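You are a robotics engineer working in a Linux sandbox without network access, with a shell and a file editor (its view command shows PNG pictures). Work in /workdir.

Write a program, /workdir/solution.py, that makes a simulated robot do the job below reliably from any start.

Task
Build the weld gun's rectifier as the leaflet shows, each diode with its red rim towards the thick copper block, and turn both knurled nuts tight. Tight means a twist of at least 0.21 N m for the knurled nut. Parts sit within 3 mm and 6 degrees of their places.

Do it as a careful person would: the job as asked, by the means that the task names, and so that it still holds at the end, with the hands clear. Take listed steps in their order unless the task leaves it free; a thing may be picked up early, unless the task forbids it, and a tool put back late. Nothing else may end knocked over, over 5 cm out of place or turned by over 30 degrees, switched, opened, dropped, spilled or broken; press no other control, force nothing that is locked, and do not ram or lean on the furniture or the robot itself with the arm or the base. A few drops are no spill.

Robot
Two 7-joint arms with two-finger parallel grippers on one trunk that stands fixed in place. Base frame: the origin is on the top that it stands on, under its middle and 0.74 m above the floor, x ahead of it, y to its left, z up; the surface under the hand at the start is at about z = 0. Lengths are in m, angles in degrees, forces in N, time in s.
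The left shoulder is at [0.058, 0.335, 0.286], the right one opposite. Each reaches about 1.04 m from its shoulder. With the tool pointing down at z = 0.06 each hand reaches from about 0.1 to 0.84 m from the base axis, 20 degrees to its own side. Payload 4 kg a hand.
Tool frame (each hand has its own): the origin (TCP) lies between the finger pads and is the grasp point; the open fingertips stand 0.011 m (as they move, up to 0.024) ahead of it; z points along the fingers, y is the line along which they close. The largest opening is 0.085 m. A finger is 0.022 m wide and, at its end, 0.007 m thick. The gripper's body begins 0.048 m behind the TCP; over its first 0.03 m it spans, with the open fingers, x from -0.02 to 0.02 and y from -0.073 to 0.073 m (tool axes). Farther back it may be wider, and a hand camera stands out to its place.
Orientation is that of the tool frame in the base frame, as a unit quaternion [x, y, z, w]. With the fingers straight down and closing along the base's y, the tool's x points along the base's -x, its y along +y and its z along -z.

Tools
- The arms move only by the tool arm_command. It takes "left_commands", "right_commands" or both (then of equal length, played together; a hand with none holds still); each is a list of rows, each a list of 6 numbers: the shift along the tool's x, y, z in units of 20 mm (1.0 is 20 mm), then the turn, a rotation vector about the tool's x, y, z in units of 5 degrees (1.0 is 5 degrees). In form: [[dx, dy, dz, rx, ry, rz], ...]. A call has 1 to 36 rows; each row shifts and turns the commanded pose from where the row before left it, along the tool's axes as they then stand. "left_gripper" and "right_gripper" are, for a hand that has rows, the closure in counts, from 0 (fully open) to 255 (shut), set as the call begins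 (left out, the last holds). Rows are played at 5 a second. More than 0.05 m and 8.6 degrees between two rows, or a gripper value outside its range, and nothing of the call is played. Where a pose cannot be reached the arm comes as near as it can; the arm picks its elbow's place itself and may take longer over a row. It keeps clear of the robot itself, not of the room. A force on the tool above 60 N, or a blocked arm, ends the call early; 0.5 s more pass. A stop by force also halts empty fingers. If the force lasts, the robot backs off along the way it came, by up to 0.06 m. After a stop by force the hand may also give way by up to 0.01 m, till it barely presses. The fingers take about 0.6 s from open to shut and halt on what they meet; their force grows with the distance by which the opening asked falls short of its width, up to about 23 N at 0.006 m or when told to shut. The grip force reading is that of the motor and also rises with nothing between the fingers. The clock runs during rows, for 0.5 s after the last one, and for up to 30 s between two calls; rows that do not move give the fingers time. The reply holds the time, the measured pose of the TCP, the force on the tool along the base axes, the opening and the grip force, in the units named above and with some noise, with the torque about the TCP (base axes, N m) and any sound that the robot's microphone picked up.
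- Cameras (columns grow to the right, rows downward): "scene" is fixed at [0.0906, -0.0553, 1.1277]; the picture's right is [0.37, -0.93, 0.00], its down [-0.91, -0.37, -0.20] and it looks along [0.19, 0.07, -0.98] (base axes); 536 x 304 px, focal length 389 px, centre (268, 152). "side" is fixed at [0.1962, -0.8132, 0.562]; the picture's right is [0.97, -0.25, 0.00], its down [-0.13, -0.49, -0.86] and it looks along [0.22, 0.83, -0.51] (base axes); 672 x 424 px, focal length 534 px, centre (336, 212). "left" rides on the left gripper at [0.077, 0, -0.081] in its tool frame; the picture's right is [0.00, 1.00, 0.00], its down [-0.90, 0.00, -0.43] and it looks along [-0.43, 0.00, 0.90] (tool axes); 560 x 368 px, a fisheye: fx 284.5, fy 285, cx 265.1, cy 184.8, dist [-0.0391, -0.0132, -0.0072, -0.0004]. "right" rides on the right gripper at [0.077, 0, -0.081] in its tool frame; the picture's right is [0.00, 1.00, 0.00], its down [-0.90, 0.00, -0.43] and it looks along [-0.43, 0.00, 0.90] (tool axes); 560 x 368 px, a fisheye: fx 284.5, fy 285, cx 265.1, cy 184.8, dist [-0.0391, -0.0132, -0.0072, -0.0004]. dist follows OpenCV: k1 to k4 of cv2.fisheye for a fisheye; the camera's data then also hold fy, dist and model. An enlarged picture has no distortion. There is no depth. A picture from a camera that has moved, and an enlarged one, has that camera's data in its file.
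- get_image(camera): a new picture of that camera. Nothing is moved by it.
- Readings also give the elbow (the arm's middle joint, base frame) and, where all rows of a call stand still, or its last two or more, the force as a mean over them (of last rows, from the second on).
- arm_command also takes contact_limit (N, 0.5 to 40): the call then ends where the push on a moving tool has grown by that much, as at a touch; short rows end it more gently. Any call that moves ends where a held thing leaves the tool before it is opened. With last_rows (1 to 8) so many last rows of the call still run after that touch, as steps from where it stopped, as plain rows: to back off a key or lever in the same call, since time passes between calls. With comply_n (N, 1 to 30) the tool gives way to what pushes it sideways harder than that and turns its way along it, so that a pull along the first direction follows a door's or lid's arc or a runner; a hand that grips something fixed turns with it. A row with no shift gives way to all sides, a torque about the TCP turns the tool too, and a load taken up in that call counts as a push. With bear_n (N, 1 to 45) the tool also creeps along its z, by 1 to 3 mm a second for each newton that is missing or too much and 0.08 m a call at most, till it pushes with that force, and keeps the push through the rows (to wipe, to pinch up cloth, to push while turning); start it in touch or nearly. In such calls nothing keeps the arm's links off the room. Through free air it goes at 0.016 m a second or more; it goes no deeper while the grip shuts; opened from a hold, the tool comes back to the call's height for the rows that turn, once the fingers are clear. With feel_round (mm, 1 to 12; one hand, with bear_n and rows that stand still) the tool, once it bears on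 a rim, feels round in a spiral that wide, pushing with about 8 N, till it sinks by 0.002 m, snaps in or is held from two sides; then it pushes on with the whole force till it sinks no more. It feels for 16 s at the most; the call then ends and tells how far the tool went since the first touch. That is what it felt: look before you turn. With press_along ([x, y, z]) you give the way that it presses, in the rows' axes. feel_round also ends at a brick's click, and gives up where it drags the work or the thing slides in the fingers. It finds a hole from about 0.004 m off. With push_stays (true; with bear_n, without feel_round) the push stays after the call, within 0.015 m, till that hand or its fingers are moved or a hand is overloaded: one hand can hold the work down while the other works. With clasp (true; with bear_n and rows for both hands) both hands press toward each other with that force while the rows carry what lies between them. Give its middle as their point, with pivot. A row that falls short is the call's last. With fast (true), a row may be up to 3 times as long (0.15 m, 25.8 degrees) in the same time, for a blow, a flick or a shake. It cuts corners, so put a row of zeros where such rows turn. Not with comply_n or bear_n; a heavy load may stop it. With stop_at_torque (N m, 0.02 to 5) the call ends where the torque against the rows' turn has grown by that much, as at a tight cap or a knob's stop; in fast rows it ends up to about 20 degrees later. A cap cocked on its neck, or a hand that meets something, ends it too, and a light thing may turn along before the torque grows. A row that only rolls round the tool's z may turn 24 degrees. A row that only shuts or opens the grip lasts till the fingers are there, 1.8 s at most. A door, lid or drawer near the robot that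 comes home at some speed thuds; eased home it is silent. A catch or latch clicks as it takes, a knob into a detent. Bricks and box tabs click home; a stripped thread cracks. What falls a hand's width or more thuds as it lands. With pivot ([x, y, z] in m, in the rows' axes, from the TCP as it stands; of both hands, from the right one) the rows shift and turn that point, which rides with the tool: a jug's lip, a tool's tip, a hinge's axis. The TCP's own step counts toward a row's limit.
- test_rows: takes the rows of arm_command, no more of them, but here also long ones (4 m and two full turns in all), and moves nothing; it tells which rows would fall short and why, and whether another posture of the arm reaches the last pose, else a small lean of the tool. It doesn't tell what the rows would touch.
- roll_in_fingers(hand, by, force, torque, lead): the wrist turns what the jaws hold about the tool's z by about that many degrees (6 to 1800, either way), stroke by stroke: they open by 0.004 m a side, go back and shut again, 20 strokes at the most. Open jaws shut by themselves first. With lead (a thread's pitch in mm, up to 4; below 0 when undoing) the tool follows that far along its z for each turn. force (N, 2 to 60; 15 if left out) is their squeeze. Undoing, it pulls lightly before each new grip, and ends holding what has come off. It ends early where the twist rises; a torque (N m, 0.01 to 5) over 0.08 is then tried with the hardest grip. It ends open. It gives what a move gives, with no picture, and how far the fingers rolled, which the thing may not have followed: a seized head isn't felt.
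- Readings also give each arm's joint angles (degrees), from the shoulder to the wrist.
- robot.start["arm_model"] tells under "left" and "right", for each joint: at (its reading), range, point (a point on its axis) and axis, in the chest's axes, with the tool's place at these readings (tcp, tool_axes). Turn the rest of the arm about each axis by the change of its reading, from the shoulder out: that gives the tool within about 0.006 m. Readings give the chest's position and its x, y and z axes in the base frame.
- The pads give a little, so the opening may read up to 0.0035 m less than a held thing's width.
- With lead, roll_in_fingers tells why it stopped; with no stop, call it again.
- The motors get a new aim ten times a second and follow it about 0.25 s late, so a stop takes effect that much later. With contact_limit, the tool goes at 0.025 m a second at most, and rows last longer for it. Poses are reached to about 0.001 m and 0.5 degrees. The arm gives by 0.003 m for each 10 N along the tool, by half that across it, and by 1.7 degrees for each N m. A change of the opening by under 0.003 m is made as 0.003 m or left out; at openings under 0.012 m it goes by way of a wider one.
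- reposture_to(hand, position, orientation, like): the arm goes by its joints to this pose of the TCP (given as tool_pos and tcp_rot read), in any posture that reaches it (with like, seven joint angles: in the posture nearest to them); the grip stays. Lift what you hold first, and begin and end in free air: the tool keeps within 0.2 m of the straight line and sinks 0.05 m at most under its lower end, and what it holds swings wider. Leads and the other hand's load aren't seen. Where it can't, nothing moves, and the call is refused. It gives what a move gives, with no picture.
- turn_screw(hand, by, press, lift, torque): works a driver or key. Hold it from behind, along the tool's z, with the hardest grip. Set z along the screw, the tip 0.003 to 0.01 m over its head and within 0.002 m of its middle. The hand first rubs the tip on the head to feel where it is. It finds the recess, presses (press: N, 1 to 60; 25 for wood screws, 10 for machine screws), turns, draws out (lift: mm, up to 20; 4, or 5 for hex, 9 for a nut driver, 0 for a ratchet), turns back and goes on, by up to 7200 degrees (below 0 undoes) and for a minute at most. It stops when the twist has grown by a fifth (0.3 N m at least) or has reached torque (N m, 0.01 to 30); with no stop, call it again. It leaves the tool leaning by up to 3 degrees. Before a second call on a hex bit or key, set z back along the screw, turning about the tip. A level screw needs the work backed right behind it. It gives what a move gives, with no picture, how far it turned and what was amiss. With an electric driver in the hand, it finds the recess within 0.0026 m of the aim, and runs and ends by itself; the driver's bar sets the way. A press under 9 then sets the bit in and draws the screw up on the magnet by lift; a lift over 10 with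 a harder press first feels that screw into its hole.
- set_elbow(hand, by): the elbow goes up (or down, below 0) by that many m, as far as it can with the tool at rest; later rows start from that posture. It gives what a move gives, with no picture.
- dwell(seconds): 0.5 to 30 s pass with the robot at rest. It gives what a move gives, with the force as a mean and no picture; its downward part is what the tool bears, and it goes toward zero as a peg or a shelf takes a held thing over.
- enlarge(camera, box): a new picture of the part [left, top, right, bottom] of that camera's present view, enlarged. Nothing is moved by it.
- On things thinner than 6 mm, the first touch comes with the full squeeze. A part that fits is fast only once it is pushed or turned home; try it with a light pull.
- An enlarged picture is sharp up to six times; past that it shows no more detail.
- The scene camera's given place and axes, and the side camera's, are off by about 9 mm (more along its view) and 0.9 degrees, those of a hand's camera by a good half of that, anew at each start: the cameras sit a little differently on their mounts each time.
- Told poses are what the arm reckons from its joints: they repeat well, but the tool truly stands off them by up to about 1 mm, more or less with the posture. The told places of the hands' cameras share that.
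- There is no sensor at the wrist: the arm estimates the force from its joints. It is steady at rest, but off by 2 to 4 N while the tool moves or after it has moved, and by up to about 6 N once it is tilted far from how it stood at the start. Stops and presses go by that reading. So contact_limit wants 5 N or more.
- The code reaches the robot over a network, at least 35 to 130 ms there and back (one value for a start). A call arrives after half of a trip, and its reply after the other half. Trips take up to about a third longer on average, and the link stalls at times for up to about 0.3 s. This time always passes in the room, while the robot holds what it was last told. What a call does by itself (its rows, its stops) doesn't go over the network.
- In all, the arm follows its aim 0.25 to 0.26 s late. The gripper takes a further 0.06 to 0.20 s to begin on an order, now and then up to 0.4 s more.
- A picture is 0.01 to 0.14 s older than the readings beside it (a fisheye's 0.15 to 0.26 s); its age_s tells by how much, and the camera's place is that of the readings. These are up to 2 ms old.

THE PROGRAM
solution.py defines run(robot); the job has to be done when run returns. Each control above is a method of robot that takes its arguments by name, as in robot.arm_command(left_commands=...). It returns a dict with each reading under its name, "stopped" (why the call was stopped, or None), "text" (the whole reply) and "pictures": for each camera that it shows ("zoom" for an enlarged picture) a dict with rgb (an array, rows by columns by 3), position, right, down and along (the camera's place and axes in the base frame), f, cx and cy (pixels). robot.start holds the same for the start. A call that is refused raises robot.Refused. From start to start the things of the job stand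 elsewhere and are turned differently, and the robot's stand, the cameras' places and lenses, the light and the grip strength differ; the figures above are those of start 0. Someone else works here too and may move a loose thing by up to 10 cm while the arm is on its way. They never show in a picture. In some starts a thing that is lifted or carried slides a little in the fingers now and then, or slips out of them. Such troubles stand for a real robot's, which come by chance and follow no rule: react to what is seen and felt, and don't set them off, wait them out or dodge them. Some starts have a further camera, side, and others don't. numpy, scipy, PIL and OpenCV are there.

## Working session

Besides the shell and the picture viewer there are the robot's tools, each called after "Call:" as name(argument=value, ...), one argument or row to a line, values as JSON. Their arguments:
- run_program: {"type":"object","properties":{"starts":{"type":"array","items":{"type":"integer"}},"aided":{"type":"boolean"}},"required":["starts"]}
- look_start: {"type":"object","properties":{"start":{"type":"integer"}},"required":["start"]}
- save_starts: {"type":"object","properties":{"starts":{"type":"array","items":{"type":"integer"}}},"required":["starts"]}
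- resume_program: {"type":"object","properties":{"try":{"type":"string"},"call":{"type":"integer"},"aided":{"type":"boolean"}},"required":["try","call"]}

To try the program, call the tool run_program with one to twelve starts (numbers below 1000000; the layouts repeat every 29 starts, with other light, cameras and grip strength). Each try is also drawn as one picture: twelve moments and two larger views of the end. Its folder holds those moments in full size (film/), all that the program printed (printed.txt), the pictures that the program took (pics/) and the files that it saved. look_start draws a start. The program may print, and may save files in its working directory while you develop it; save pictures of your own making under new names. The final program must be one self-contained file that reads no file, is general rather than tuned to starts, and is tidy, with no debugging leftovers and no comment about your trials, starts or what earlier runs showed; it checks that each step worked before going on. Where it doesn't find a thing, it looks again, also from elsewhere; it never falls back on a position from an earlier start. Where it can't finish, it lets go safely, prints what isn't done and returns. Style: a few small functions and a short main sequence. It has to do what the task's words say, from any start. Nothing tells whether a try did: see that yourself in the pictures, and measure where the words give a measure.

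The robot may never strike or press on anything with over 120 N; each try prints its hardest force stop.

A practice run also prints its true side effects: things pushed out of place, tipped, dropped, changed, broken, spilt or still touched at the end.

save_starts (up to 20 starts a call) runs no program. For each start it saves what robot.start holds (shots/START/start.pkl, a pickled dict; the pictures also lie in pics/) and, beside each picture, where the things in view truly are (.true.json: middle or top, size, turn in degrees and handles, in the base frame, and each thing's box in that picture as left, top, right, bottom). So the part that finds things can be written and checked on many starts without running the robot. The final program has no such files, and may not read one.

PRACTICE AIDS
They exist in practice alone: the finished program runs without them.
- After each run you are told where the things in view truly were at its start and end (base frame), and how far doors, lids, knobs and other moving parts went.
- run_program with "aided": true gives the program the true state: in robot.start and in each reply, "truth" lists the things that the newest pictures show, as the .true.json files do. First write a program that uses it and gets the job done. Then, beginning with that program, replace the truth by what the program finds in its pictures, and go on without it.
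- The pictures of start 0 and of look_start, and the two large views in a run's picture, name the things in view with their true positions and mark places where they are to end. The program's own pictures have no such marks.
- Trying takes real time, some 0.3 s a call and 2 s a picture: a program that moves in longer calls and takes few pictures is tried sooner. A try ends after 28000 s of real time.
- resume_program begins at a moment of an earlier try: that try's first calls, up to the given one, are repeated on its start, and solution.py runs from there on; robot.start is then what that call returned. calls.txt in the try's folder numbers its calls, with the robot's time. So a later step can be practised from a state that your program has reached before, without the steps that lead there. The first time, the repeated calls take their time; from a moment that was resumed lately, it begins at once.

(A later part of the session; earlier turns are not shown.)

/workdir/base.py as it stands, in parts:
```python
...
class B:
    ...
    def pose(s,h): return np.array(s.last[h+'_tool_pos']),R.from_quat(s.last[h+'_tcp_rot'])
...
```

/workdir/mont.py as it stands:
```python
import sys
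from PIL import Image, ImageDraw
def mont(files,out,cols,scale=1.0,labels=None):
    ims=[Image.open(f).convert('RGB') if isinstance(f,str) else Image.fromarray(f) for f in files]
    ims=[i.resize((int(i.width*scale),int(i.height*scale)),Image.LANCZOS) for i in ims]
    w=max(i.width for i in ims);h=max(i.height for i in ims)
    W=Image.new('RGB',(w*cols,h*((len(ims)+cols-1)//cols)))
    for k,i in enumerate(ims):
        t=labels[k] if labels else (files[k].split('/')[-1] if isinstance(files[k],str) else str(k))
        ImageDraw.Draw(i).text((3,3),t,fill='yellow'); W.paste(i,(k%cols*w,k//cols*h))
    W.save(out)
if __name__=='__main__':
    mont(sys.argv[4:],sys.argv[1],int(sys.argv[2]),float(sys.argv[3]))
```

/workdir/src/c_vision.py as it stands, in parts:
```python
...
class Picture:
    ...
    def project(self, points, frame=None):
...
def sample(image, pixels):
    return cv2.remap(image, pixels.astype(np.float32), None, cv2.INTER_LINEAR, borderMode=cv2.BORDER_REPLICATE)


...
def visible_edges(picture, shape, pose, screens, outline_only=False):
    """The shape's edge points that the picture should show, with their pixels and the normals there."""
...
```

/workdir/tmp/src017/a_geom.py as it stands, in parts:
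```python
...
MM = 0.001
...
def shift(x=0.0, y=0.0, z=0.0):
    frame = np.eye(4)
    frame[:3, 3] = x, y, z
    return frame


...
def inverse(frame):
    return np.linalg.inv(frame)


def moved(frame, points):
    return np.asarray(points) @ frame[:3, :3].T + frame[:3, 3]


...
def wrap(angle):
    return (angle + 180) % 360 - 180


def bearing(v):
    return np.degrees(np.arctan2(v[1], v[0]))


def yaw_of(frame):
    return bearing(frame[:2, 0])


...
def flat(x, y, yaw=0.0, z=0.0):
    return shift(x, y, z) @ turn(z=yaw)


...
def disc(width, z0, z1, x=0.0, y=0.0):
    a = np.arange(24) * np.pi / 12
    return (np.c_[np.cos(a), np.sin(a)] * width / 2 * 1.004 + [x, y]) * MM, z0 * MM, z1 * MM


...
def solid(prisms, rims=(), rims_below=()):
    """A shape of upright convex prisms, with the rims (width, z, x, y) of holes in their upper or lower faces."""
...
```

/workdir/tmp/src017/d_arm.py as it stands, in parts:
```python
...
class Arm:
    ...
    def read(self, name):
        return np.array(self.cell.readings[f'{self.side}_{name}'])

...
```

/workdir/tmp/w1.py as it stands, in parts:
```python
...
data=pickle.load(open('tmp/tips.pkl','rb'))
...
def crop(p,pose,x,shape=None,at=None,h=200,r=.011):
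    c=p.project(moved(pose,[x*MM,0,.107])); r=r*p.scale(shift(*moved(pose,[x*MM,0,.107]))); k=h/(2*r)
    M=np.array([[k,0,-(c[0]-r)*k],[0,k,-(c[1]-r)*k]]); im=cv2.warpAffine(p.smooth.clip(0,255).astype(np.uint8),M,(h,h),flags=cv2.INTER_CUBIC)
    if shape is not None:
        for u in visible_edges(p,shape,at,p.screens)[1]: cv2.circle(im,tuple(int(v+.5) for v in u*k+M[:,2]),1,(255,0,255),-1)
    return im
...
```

View /workdir/tmp/o2.png

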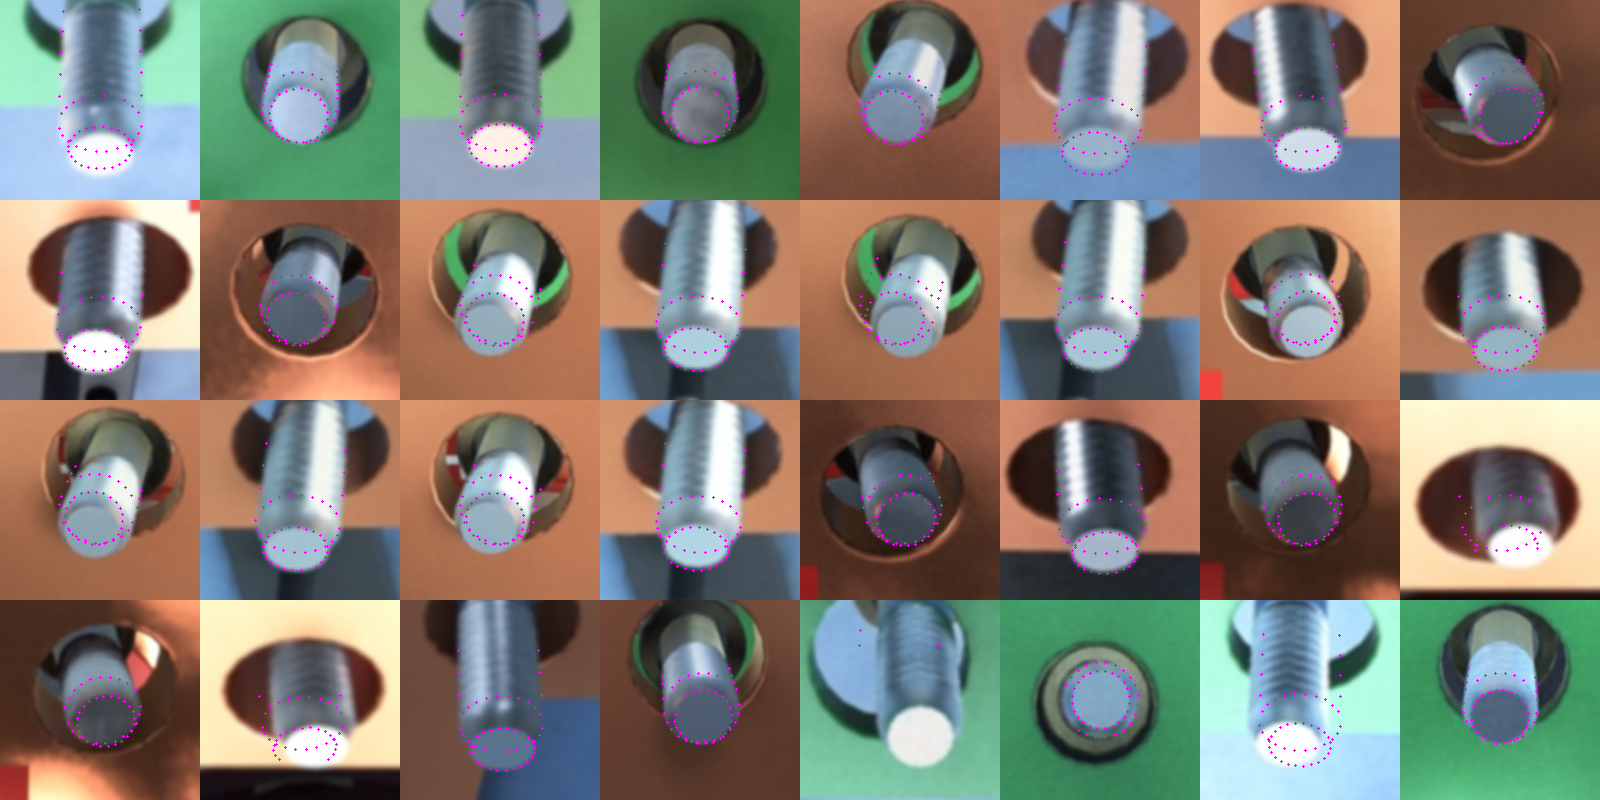

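```bash
cd /workdir && cat > tmp/w2.py <<'E'
__name__='x'; exec(open('/workdir/tmp/w1.py').read())
TIP=solid([disc(8,101,109.5),disc(6,109.5,112)],[(6,112)])
def clearest(picture, shape, pose, span, gapx=1.5, pw=.5):
    points, _, normals = visible_edges(picture, shape, pose, [], outline_only=True)
    offsets = np.mgrid[-span:span:41j, -span:span:41j, 0:1].reshape(3, -1).T
    pixels = picture.project(moved(pose, points) + offsets[:, None])
    steps = sample(picture.smooth, pixels + gapx*normals) - sample(picture.smooth, pixels - gapx*normals)
    s=(np.linalg.norm(steps, axis=-1)**pw).mean(1)
    return pose[:3, 3] + offsets[s.argmax()], s.max()/np.median(s)
def studs(p,prior,**k):
    r=[clearest(p,TIP,prior@shift(x*MM),3.5*MM,**k) for x in (-42,42)]
    a,b=[q+[0,0,.112] for q,_ in r]; eye=p.frame[:3,3]; f=.084/np.linalg.norm(b-a); a,b=eye+(a-eye)*f,eye+(b-eye)*f
    return flat(*((a+b)/2)[:2],bearing(b-a),a[2]-.112),min(x[1] for x in r)
for k in (dict(),dict(pw=.3),dict(gapx=2.5),dict(pw=.8)):
    res=[studs(d['pic'],d['prior'],**k) for d in data]
    z=np.array([r[0][2,3]*1e3 for r in res]); print(k,'z',np.percentile(z,[0,5,25,50,75,95,100]).round(1),'contrast',np.percentile([r[1] for r in res],[0,5,50]).round(2))
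res=[studs(d['pic'],d['prior']) for d in data]
for run in ('115','118','121'):
    print(run,' | '.join('%.1f %.1f %.1f y%.1f'%(*r[0][:3,3]*1e3,yaw_of(r[0])) for d,r in zip(data,res) if d['run']==run))
E=np.array([np.r_[(inverse(r[0])@d['prior'])[:2,3]*1e3,wrap(yaw_of(d['prior'])-yaw_of(r[0]))] for d,r in zip(data,res)]); ok=np.array([d['ok'] for d in data])
A=np.array([np.r_[(inverse(r[0])@d['after'])[:2,3]*1e3,(yaw_of(d['after'])-yaw_of(r[0])+90)%180-90] for d,r in zip(data,res)])
err=np.hypot(A[:,0],np.abs(A[:,1])+np.abs(A[:,2])*.73); print('ok',np.sort(err[ok]).round(1)); print('fail',np.sort(err[~ok]).round(1))
sel=np.linspace(0,len(data)-1,16).astype(int)
ims=[np.hstack([crop(data[i]['pic'],data[i]['prior'],x,TIP,res[i][0]@shift(x*MM)) for x in (-42,42)]) for i in sel]
cv2.imwrite('tmp/o.png',np.vstack([np.hstack(ims[i:i+4]) for i in range(0,16,4)])[...,::-1])
E
python3 tmp/w2.py
```

```text
{} z [-1.8 -1.8 -1.4 -0.3  0.2  1.   3.3] contrast [1.54 1.75 2.06]
{'pw': 0.3} z [-2.  -1.8 -1.4 -0.3  0.1  0.9  3.3] contrast [1.34 1.44 1.6 ]
{'gapx': 2.5} z [-5.5 -1.6 -1.3 -0.3  0.3  1.1  3.3] contrast [1.34 1.61 1.84]
{'pw': 0.8} z [-1.8 -1.7 -1.4 -0.2  0.2  1.   3.3] contrast [1.83 2.15 2.72]
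115 662.3 -155.9 -0.9 y172.2 | 662.0 -156.1 -1.5 y172.3 | 662.0 -156.1 -1.4 y172.2 | 661.9 -156.0 -1.5 y172.1 | 661.7 -156.0 -1.6 y172.3 | 661.9 -155.9 -1.6 y172.3 | 662.0 -156.1 -1.6 y172.3 | 661.9 -156.1 -1.6 y172.3 | 662.1 -156.0 -1.3 y172.3 | 662.0 -156.2 -1.5 y172.3 | 662.0 -156.0 -1.3 y172.3 | 662.0 -156.2 -1.3 y172.3 | 661.9 -156.1 -1.7 y172.2 | 662.3 -156.0 -1.4 y172.3 | 661.9 -156.0 -1.4 y172.3 | 661.8 -156.0 -1.8 y172.4 | 661.8 -156.0 -1.8 y172.4 | 661.9 -155.9 -1.8 y172.3 | 662.0 -156.0 -1.8 y172.3 | 661.9 -156.0 -1.6 y172.3 | 662.2 -155.9 -1.8 y172.3 | 661.9 -156.1 -1.7 y172.4 | 662.1 -155.9 -1.7 y172.3 | 662.1 -156.0 -1.6 y172.4 | 662.1 -155.8 -1.6 y172.3 | 662.0 -155.8 -1.6 y172.3 | 662.0 -155.9 -1.5 y172.3 | 662.2 -156.1 -1.4 y172.3 | 662.2 -155.9 -1.4 y172.2 | 662.1 -156.0 -1.6 y172.3 | 662.2 -155.7 -1.5 y172.3 | 662.0 -156.1 -1.6 y172.2 | 662.0 -156.0 -1.8 y172.3 | 662.1 -155.9 -1.6 y172.4
118 182.8 -7.4 0.6 y174.4 | 181.6 -7.6 0.6 y174.4 | 182.5 -7.3 0.2 y174.5 | 183.9 -7.5 3.2 y174.5 | 183.9 -7.4 3.3 y174.5 | 182.1 -7.5 -0.3 y174.3 | 182.1 -7.7 -0.6 y174.3 | 183.8 -7.2 3.1 y174.5 | 182.5 -7.4 0.1 y174.3 | 182.3 -7.5 -0.3 y174.4 | 182.6 -7.4 -0.1 y174.4 | 182.7 -7.5 0.2 y174.3 | 181.8 -7.3 -0.0 y174.0
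121 344.1 48.0 0.0 y1.4 | 344.5 48.0 0.2 y1.4 | 344.1 48.0 0.0 y1.4 | 344.3 48.0 0.5 y1.5 | 343.8 47.9 -0.2 y1.4 | 343.8 48.2 1.6 y1.5 | 343.8 48.0 0.3 y1.4 | 343.5 48.0 -0.4 y1.4 | 343.5 48.1 -0.4 y1.3 | 343.5 48.0 -0.2 y1.3 | 343.9 48.1 0.1 y1.4 | 344.3 48.1 -0.0 y1.4
ok [0.2 0.3 0.4 0.4 0.4 0.4 0.5 0.5 0.5 0.5 0.5 0.5 0.5 0.5 0.6 0.6 0.6 0.6 0.6 0.6 0.6 0.6 0.6 0.7 0.8 0.8 0.8 0.8 0.8 0.9 0.9 0.9 1.  1.  1.  1.1 1.1 1.2 1.2 1.4 1.5 1.6 1.7 1.9 1.9 2.3]
fail [0.3 0.6 0.6 0.8 0.8 0.9 0.9 0.9 1.  1.  1.1 1.1 1.1 1.3 1.4 1.5 1.5 1.5 1.6 1.6 1.7 1.8 1.8 1.8 1.9 1.9 2.2 2.3 2.3 2.3 2.3 2.4 2.4 2.4 2.5 2.5 2.5 2.8 2.8 2.8 2.8 2.8 2.9 3.  3.  3.  3.1 3.1 3.1
 3.2 3.2 3.2 3.2 3.2 3.4 3.4 3.5]
```

View /workdir/tmp/o.png

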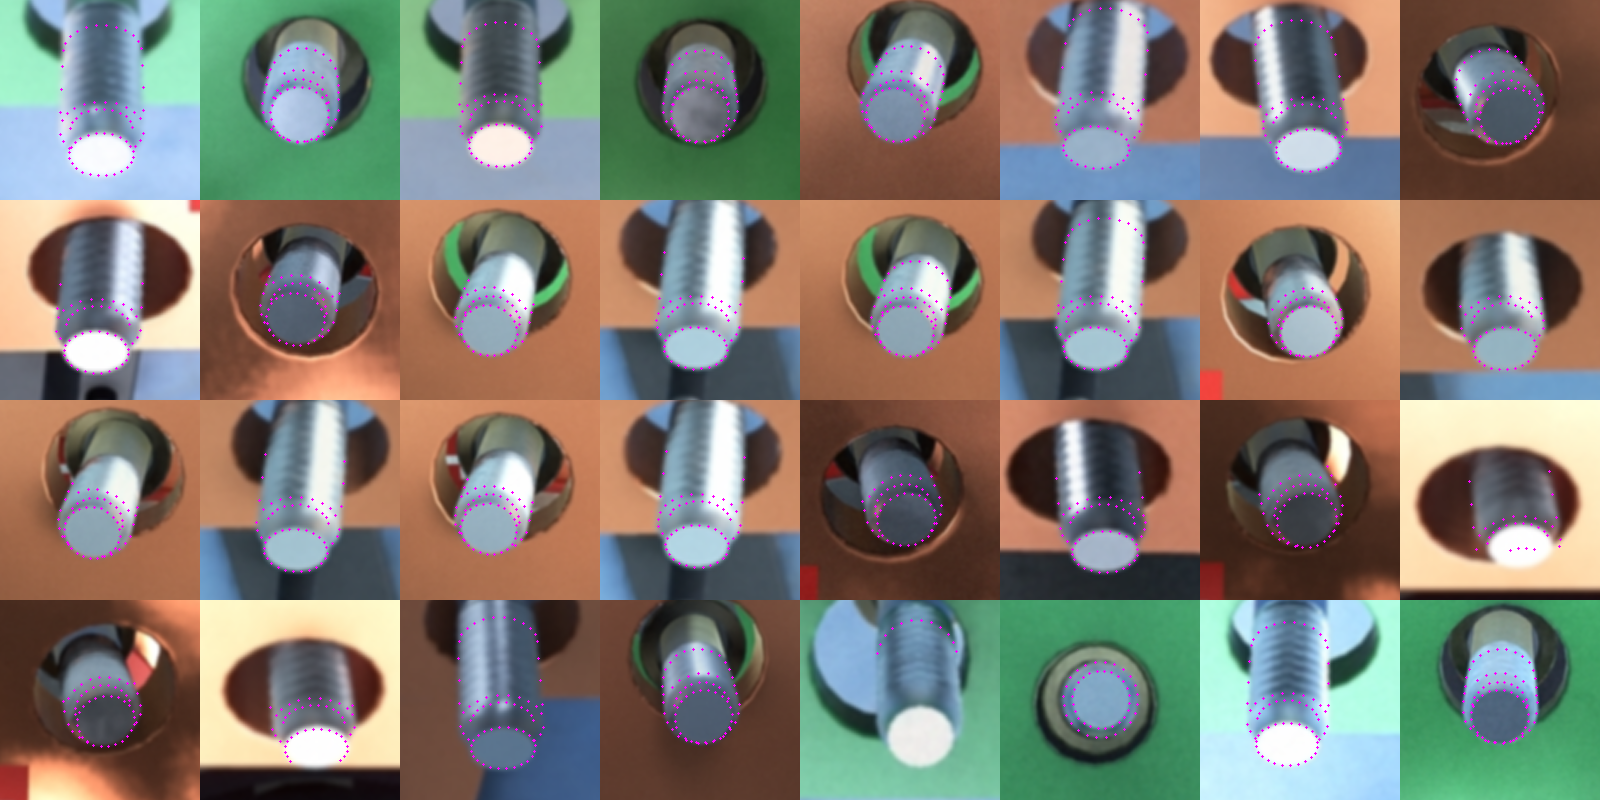

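```bash
cd /workdir && sed -i 's/^TIP=.*/TIP=solid([disc(8,101,109.5),disc(6,109.5,112)],[(6,112)]); TIP=Shape(TIP.planes,TIP.hulls,TIP.edges[TIP.face_a[:,2]>=0])/' tmp/w2.py && python3 tmp/w2.py | cut -c1-700; for d in runs/018*; do echo $d $(grep -E "^[0-9]+ +seat " $d/log.txt | sed -E 's/^[0-9]+ +seat (.*) (True|False).*/\1/; s/.* //' | uniq -c | awk '$1>1{printf "%s×%d ",$2,$1}'); done
```

```text
{} z [-2.  -1.8 -1.5 -0.3  0.   0.7  1.2] contrast [1.63 1.92 2.36]
{'pw': 0.3} z [-2.  -1.8 -1.5 -0.2  0.1  0.7  1.2] contrast [1.39 1.54 1.75]
{'gapx': 2.5} z [-3.7 -1.9 -1.5 -0.3  0.1  0.8  4.2] contrast [1.34 1.73 2.09]
{'pw': 0.8} z [-2.  -1.8 -1.5 -0.3  0.   0.7  4. ] contrast [1.96 2.48 3.3 ]
115 662.0 -155.7 -1.1 y172.3 | 661.8 -156.0 -1.7 y172.3 | 662.0 -156.1 -1.4 y172.4 | 661.6 -155.9 -1.8 y172.2 | 661.7 -156.0 -1.6 y172.3 | 661.8 -155.8 -1.8 y172.3 | 662.0 -156.1 -1.6 y172.3 | 661.7 -156.0 -1.8 y172.2 | 662.1 -156.0 -1.3 y172.3 | 662.0 -156.2 -1.5 y172.3 | 662.0 -156.0 -1.3 y172.3 | 662.0 -156.2 -1.3 y172.3 | 661.9 -156.1 -1.7 y172.2 | 662.0 -155.9 -1.6 y172.3 | 661.8 -156.0 -1.6 y172.3 | 661.7 -156.0 -2.0 y172.4 | 661.7 -156.0 -2.0 y172.4 | 662.2 -155.9 -1.6 y172.3 | 661.9 -156.0 -2.0 y172.3 | 661.9 -156.0 -1.6 y172.3 | 662.1 -156.0 -2.0 y172.4 | 661.9 -156.1 -1.7 y172.4 | 662.1 -155.9 -1.7 y172.3 | 662.1 -156.0 -1.6 y172.4 | 662.1 -155.7 -1.8 y172.3 | 662.0 -155.8 -1.6 y17
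118 182.9 -7.4 0.8 y174.4 | 181.5 -7.7 0.7 y174.4 | 182.8 -7.3 0.4 y174.5 | 182.4 -7.8 -0.1 y174.3 | 182.5 -7.7 0.0 y174.4 | 182.3 -7.5 -0.3 y174.3 | 182.4 -7.6 -0.2 y174.3 | 182.5 -7.4 -0.1 y174.3 | 182.4 -7.3 -0.1 y174.4 | 182.6 -7.5 -0.1 y174.3 | 182.6 -7.3 -0.1 y174.3 | 182.9 -7.5 0.4 y174.3 | 182.0 -7.3 -0.0 y174.0
121 344.1 48.0 0.0 y1.4 | 344.5 48.0 0.2 y1.4 | 344.1 48.0 0.0 y1.4 | 344.3 48.0 0.5 y1.5 | 343.8 47.9 -0.2 y1.4 | 343.7 48.2 1.2 y1.5 | 343.7 48.0 0.0 y1.4 | 343.3 48.0 0.5 y1.5 | 343.5 48.1 -0.4 y1.3 | 343.5 48.0 -0.2 y1.3 | 343.9 48.2 0.1 y1.3 | 344.3 48.1 -0.0 y1.4
ok [0.3 0.3 0.3 0.3 0.4 0.4 0.4 0.4 0.4 0.4 0.4 0.5 0.5 0.5 0.5 0.5 0.5 0.6 0.6 0.6 0.6 0.6 0.7 0.7 0.7 0.7 0.8 0.8 0.8 0.8 0.8 0.8 0.9 0.9 0.9 1.  1.  1.1 1.2 1.4 1.5 1.6 1.7 1.9 2.1 2.3]
fail [0.3 0.6 0.8 0.8 0.9 0.9 0.9 1.  1.1 1.1 1.1 1.1 1.2 1.4 1.5 1.6 1.6 1.6 1.6 1.7 1.7 1.7 1.8 1.8 1.9 1.9 2.1 2.3 2.3 2.4 2.4 2.4 2.4 2.5 2.5 2.6 2.6 2.6 2.8 2.8 2.8 2.8 2.9 3.  3.  3.  3.  3.1 3.1
 3.1 3.2 3.2 3.4 3.4 3.4 3.4 3.6]
runs/018_start110 sleeve×2 plate×2 nut×3
runs/018_start111 sleeve×2 plate×2
runs/018_start112 sleeve×2 plate×2 block×2 yoke×2 nut×2
runs/018_start113 sleeve×2 nut×3
runs/018_start114 sleeve×2 board×2 plate×4
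runs/018_start115 sleeve×2 board×2 plate×13 block×6 plate×13
runs/018_start116 sleeve×2 nut×2
runs/018_start117 sleeve×2 nut×2
runs/018_start118 sleeve×2 block×10 nut×2
runs/018_start119 sleeve×2 yoke×2 nut×2
runs/018_start120 sleeve×2 nut×3
runs/018_start121 sleeve×2 board×12
```

```bash
cd /workdir && grep -v "^[0-9]* *go " runs/018_start115/log.txt | awk '$1>=1260 && $1<=1335' | sed -E 's/  +/ /g' | cut -c1-170; grep "INSPECT yoke" runs/018_start115/log.txt | awk '{gsub(/[][]/," "); if ($4>850) print}' | cut -c1-120; python3 mont.py tmp/o.png 1 1.0 runs/018_start115/see315.jpg runs/018_start113/see18{2,3,4}.jpg
```

```text
1264 see r disc spring (663.5 -155.1 81.2 y7.2 t0.3) d [0.0 -0.1 -0.1 | 0.0 -0.0 0.0] score 0.86 #310
1266 low r (663.7 -155.2 81.2 y7.3 t0.4) [-1.1 -0.1 6.5] 
1266 see r disc spring (663.6 -155.3 81.2 y7.3 t0.3) d [-0.1 -0.0 -0.0 | 0.0 0.1 0.0] score 0.86 #311
1266 seat disc spring True -0.841 (663.6 -155.3 81.2 y7.3 t0.3) [-1.1 -0.1 6.5] 
1271 see r disc spring (663.3 -155.3 81.5 y7.3 t0.3) d [-0.4 -0.0 -0.5 | -0.0 -0.3 0.0] score 0.84 #312
1271 SLIDE yoke left (933.9 72.5 26.5 y-40.3 t45.0) (892.1 69.1 29.5 y-15.3 t45.0) (0, 0, 6) (30, 210) 
1291 see l yoke (940.2 66.2 -0.2 y-70.1 t0.0) d [0.3 -0.7 -0.2 | 0.0 0.0 0.1] score 0.81 #313
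1293 see l yoke (939.7 66.2 -0.1 y-70.2 t0.0) d [-0.1 -0.4 -0.1 | 0.0 0.0 -0.0] score 0.60 #314
1303 grip l yoke 29.100 (934.6 70.9 32.3 y-40.1 t45.6) [-0.7 -0.9 3.8] 
1333 INSPECT yoke [892. 72. 10.] 0.0 (663.1 -155.8 88.0 y172.1 t0.0) #315
1333  INSPECT yoke  892.  72.  10.  0.0 (663.1 -155.8 88.0 y172.1 t0.0) #315
1645  INSPECT yoke  876. 520.  10.  0 None #330
1733  INSPECT yoke  948. 228.  10.  0.296 (928.6 323.2 110.7 y86.9 t62.4) #334
1808  INSPECT yoke  920. 204.  10.  0.110 (898.2 45.9 6.7 y-122.9 t30.5) #337
1833  INSPECT yoke  948.  52.  10.  0.0 (663.1 -155.8 88.0 y172.1 t0.0) #338
1936  INSPECT yoke  884.  76.  10.  0.100 (734.7 -49.6 37.1 y16.7 t28.4) #341
1952  INSPECT yoke   904. -132.   10.  0.014 (846.2 -159.6 192.3 y-149.4 t82.0) #342
```

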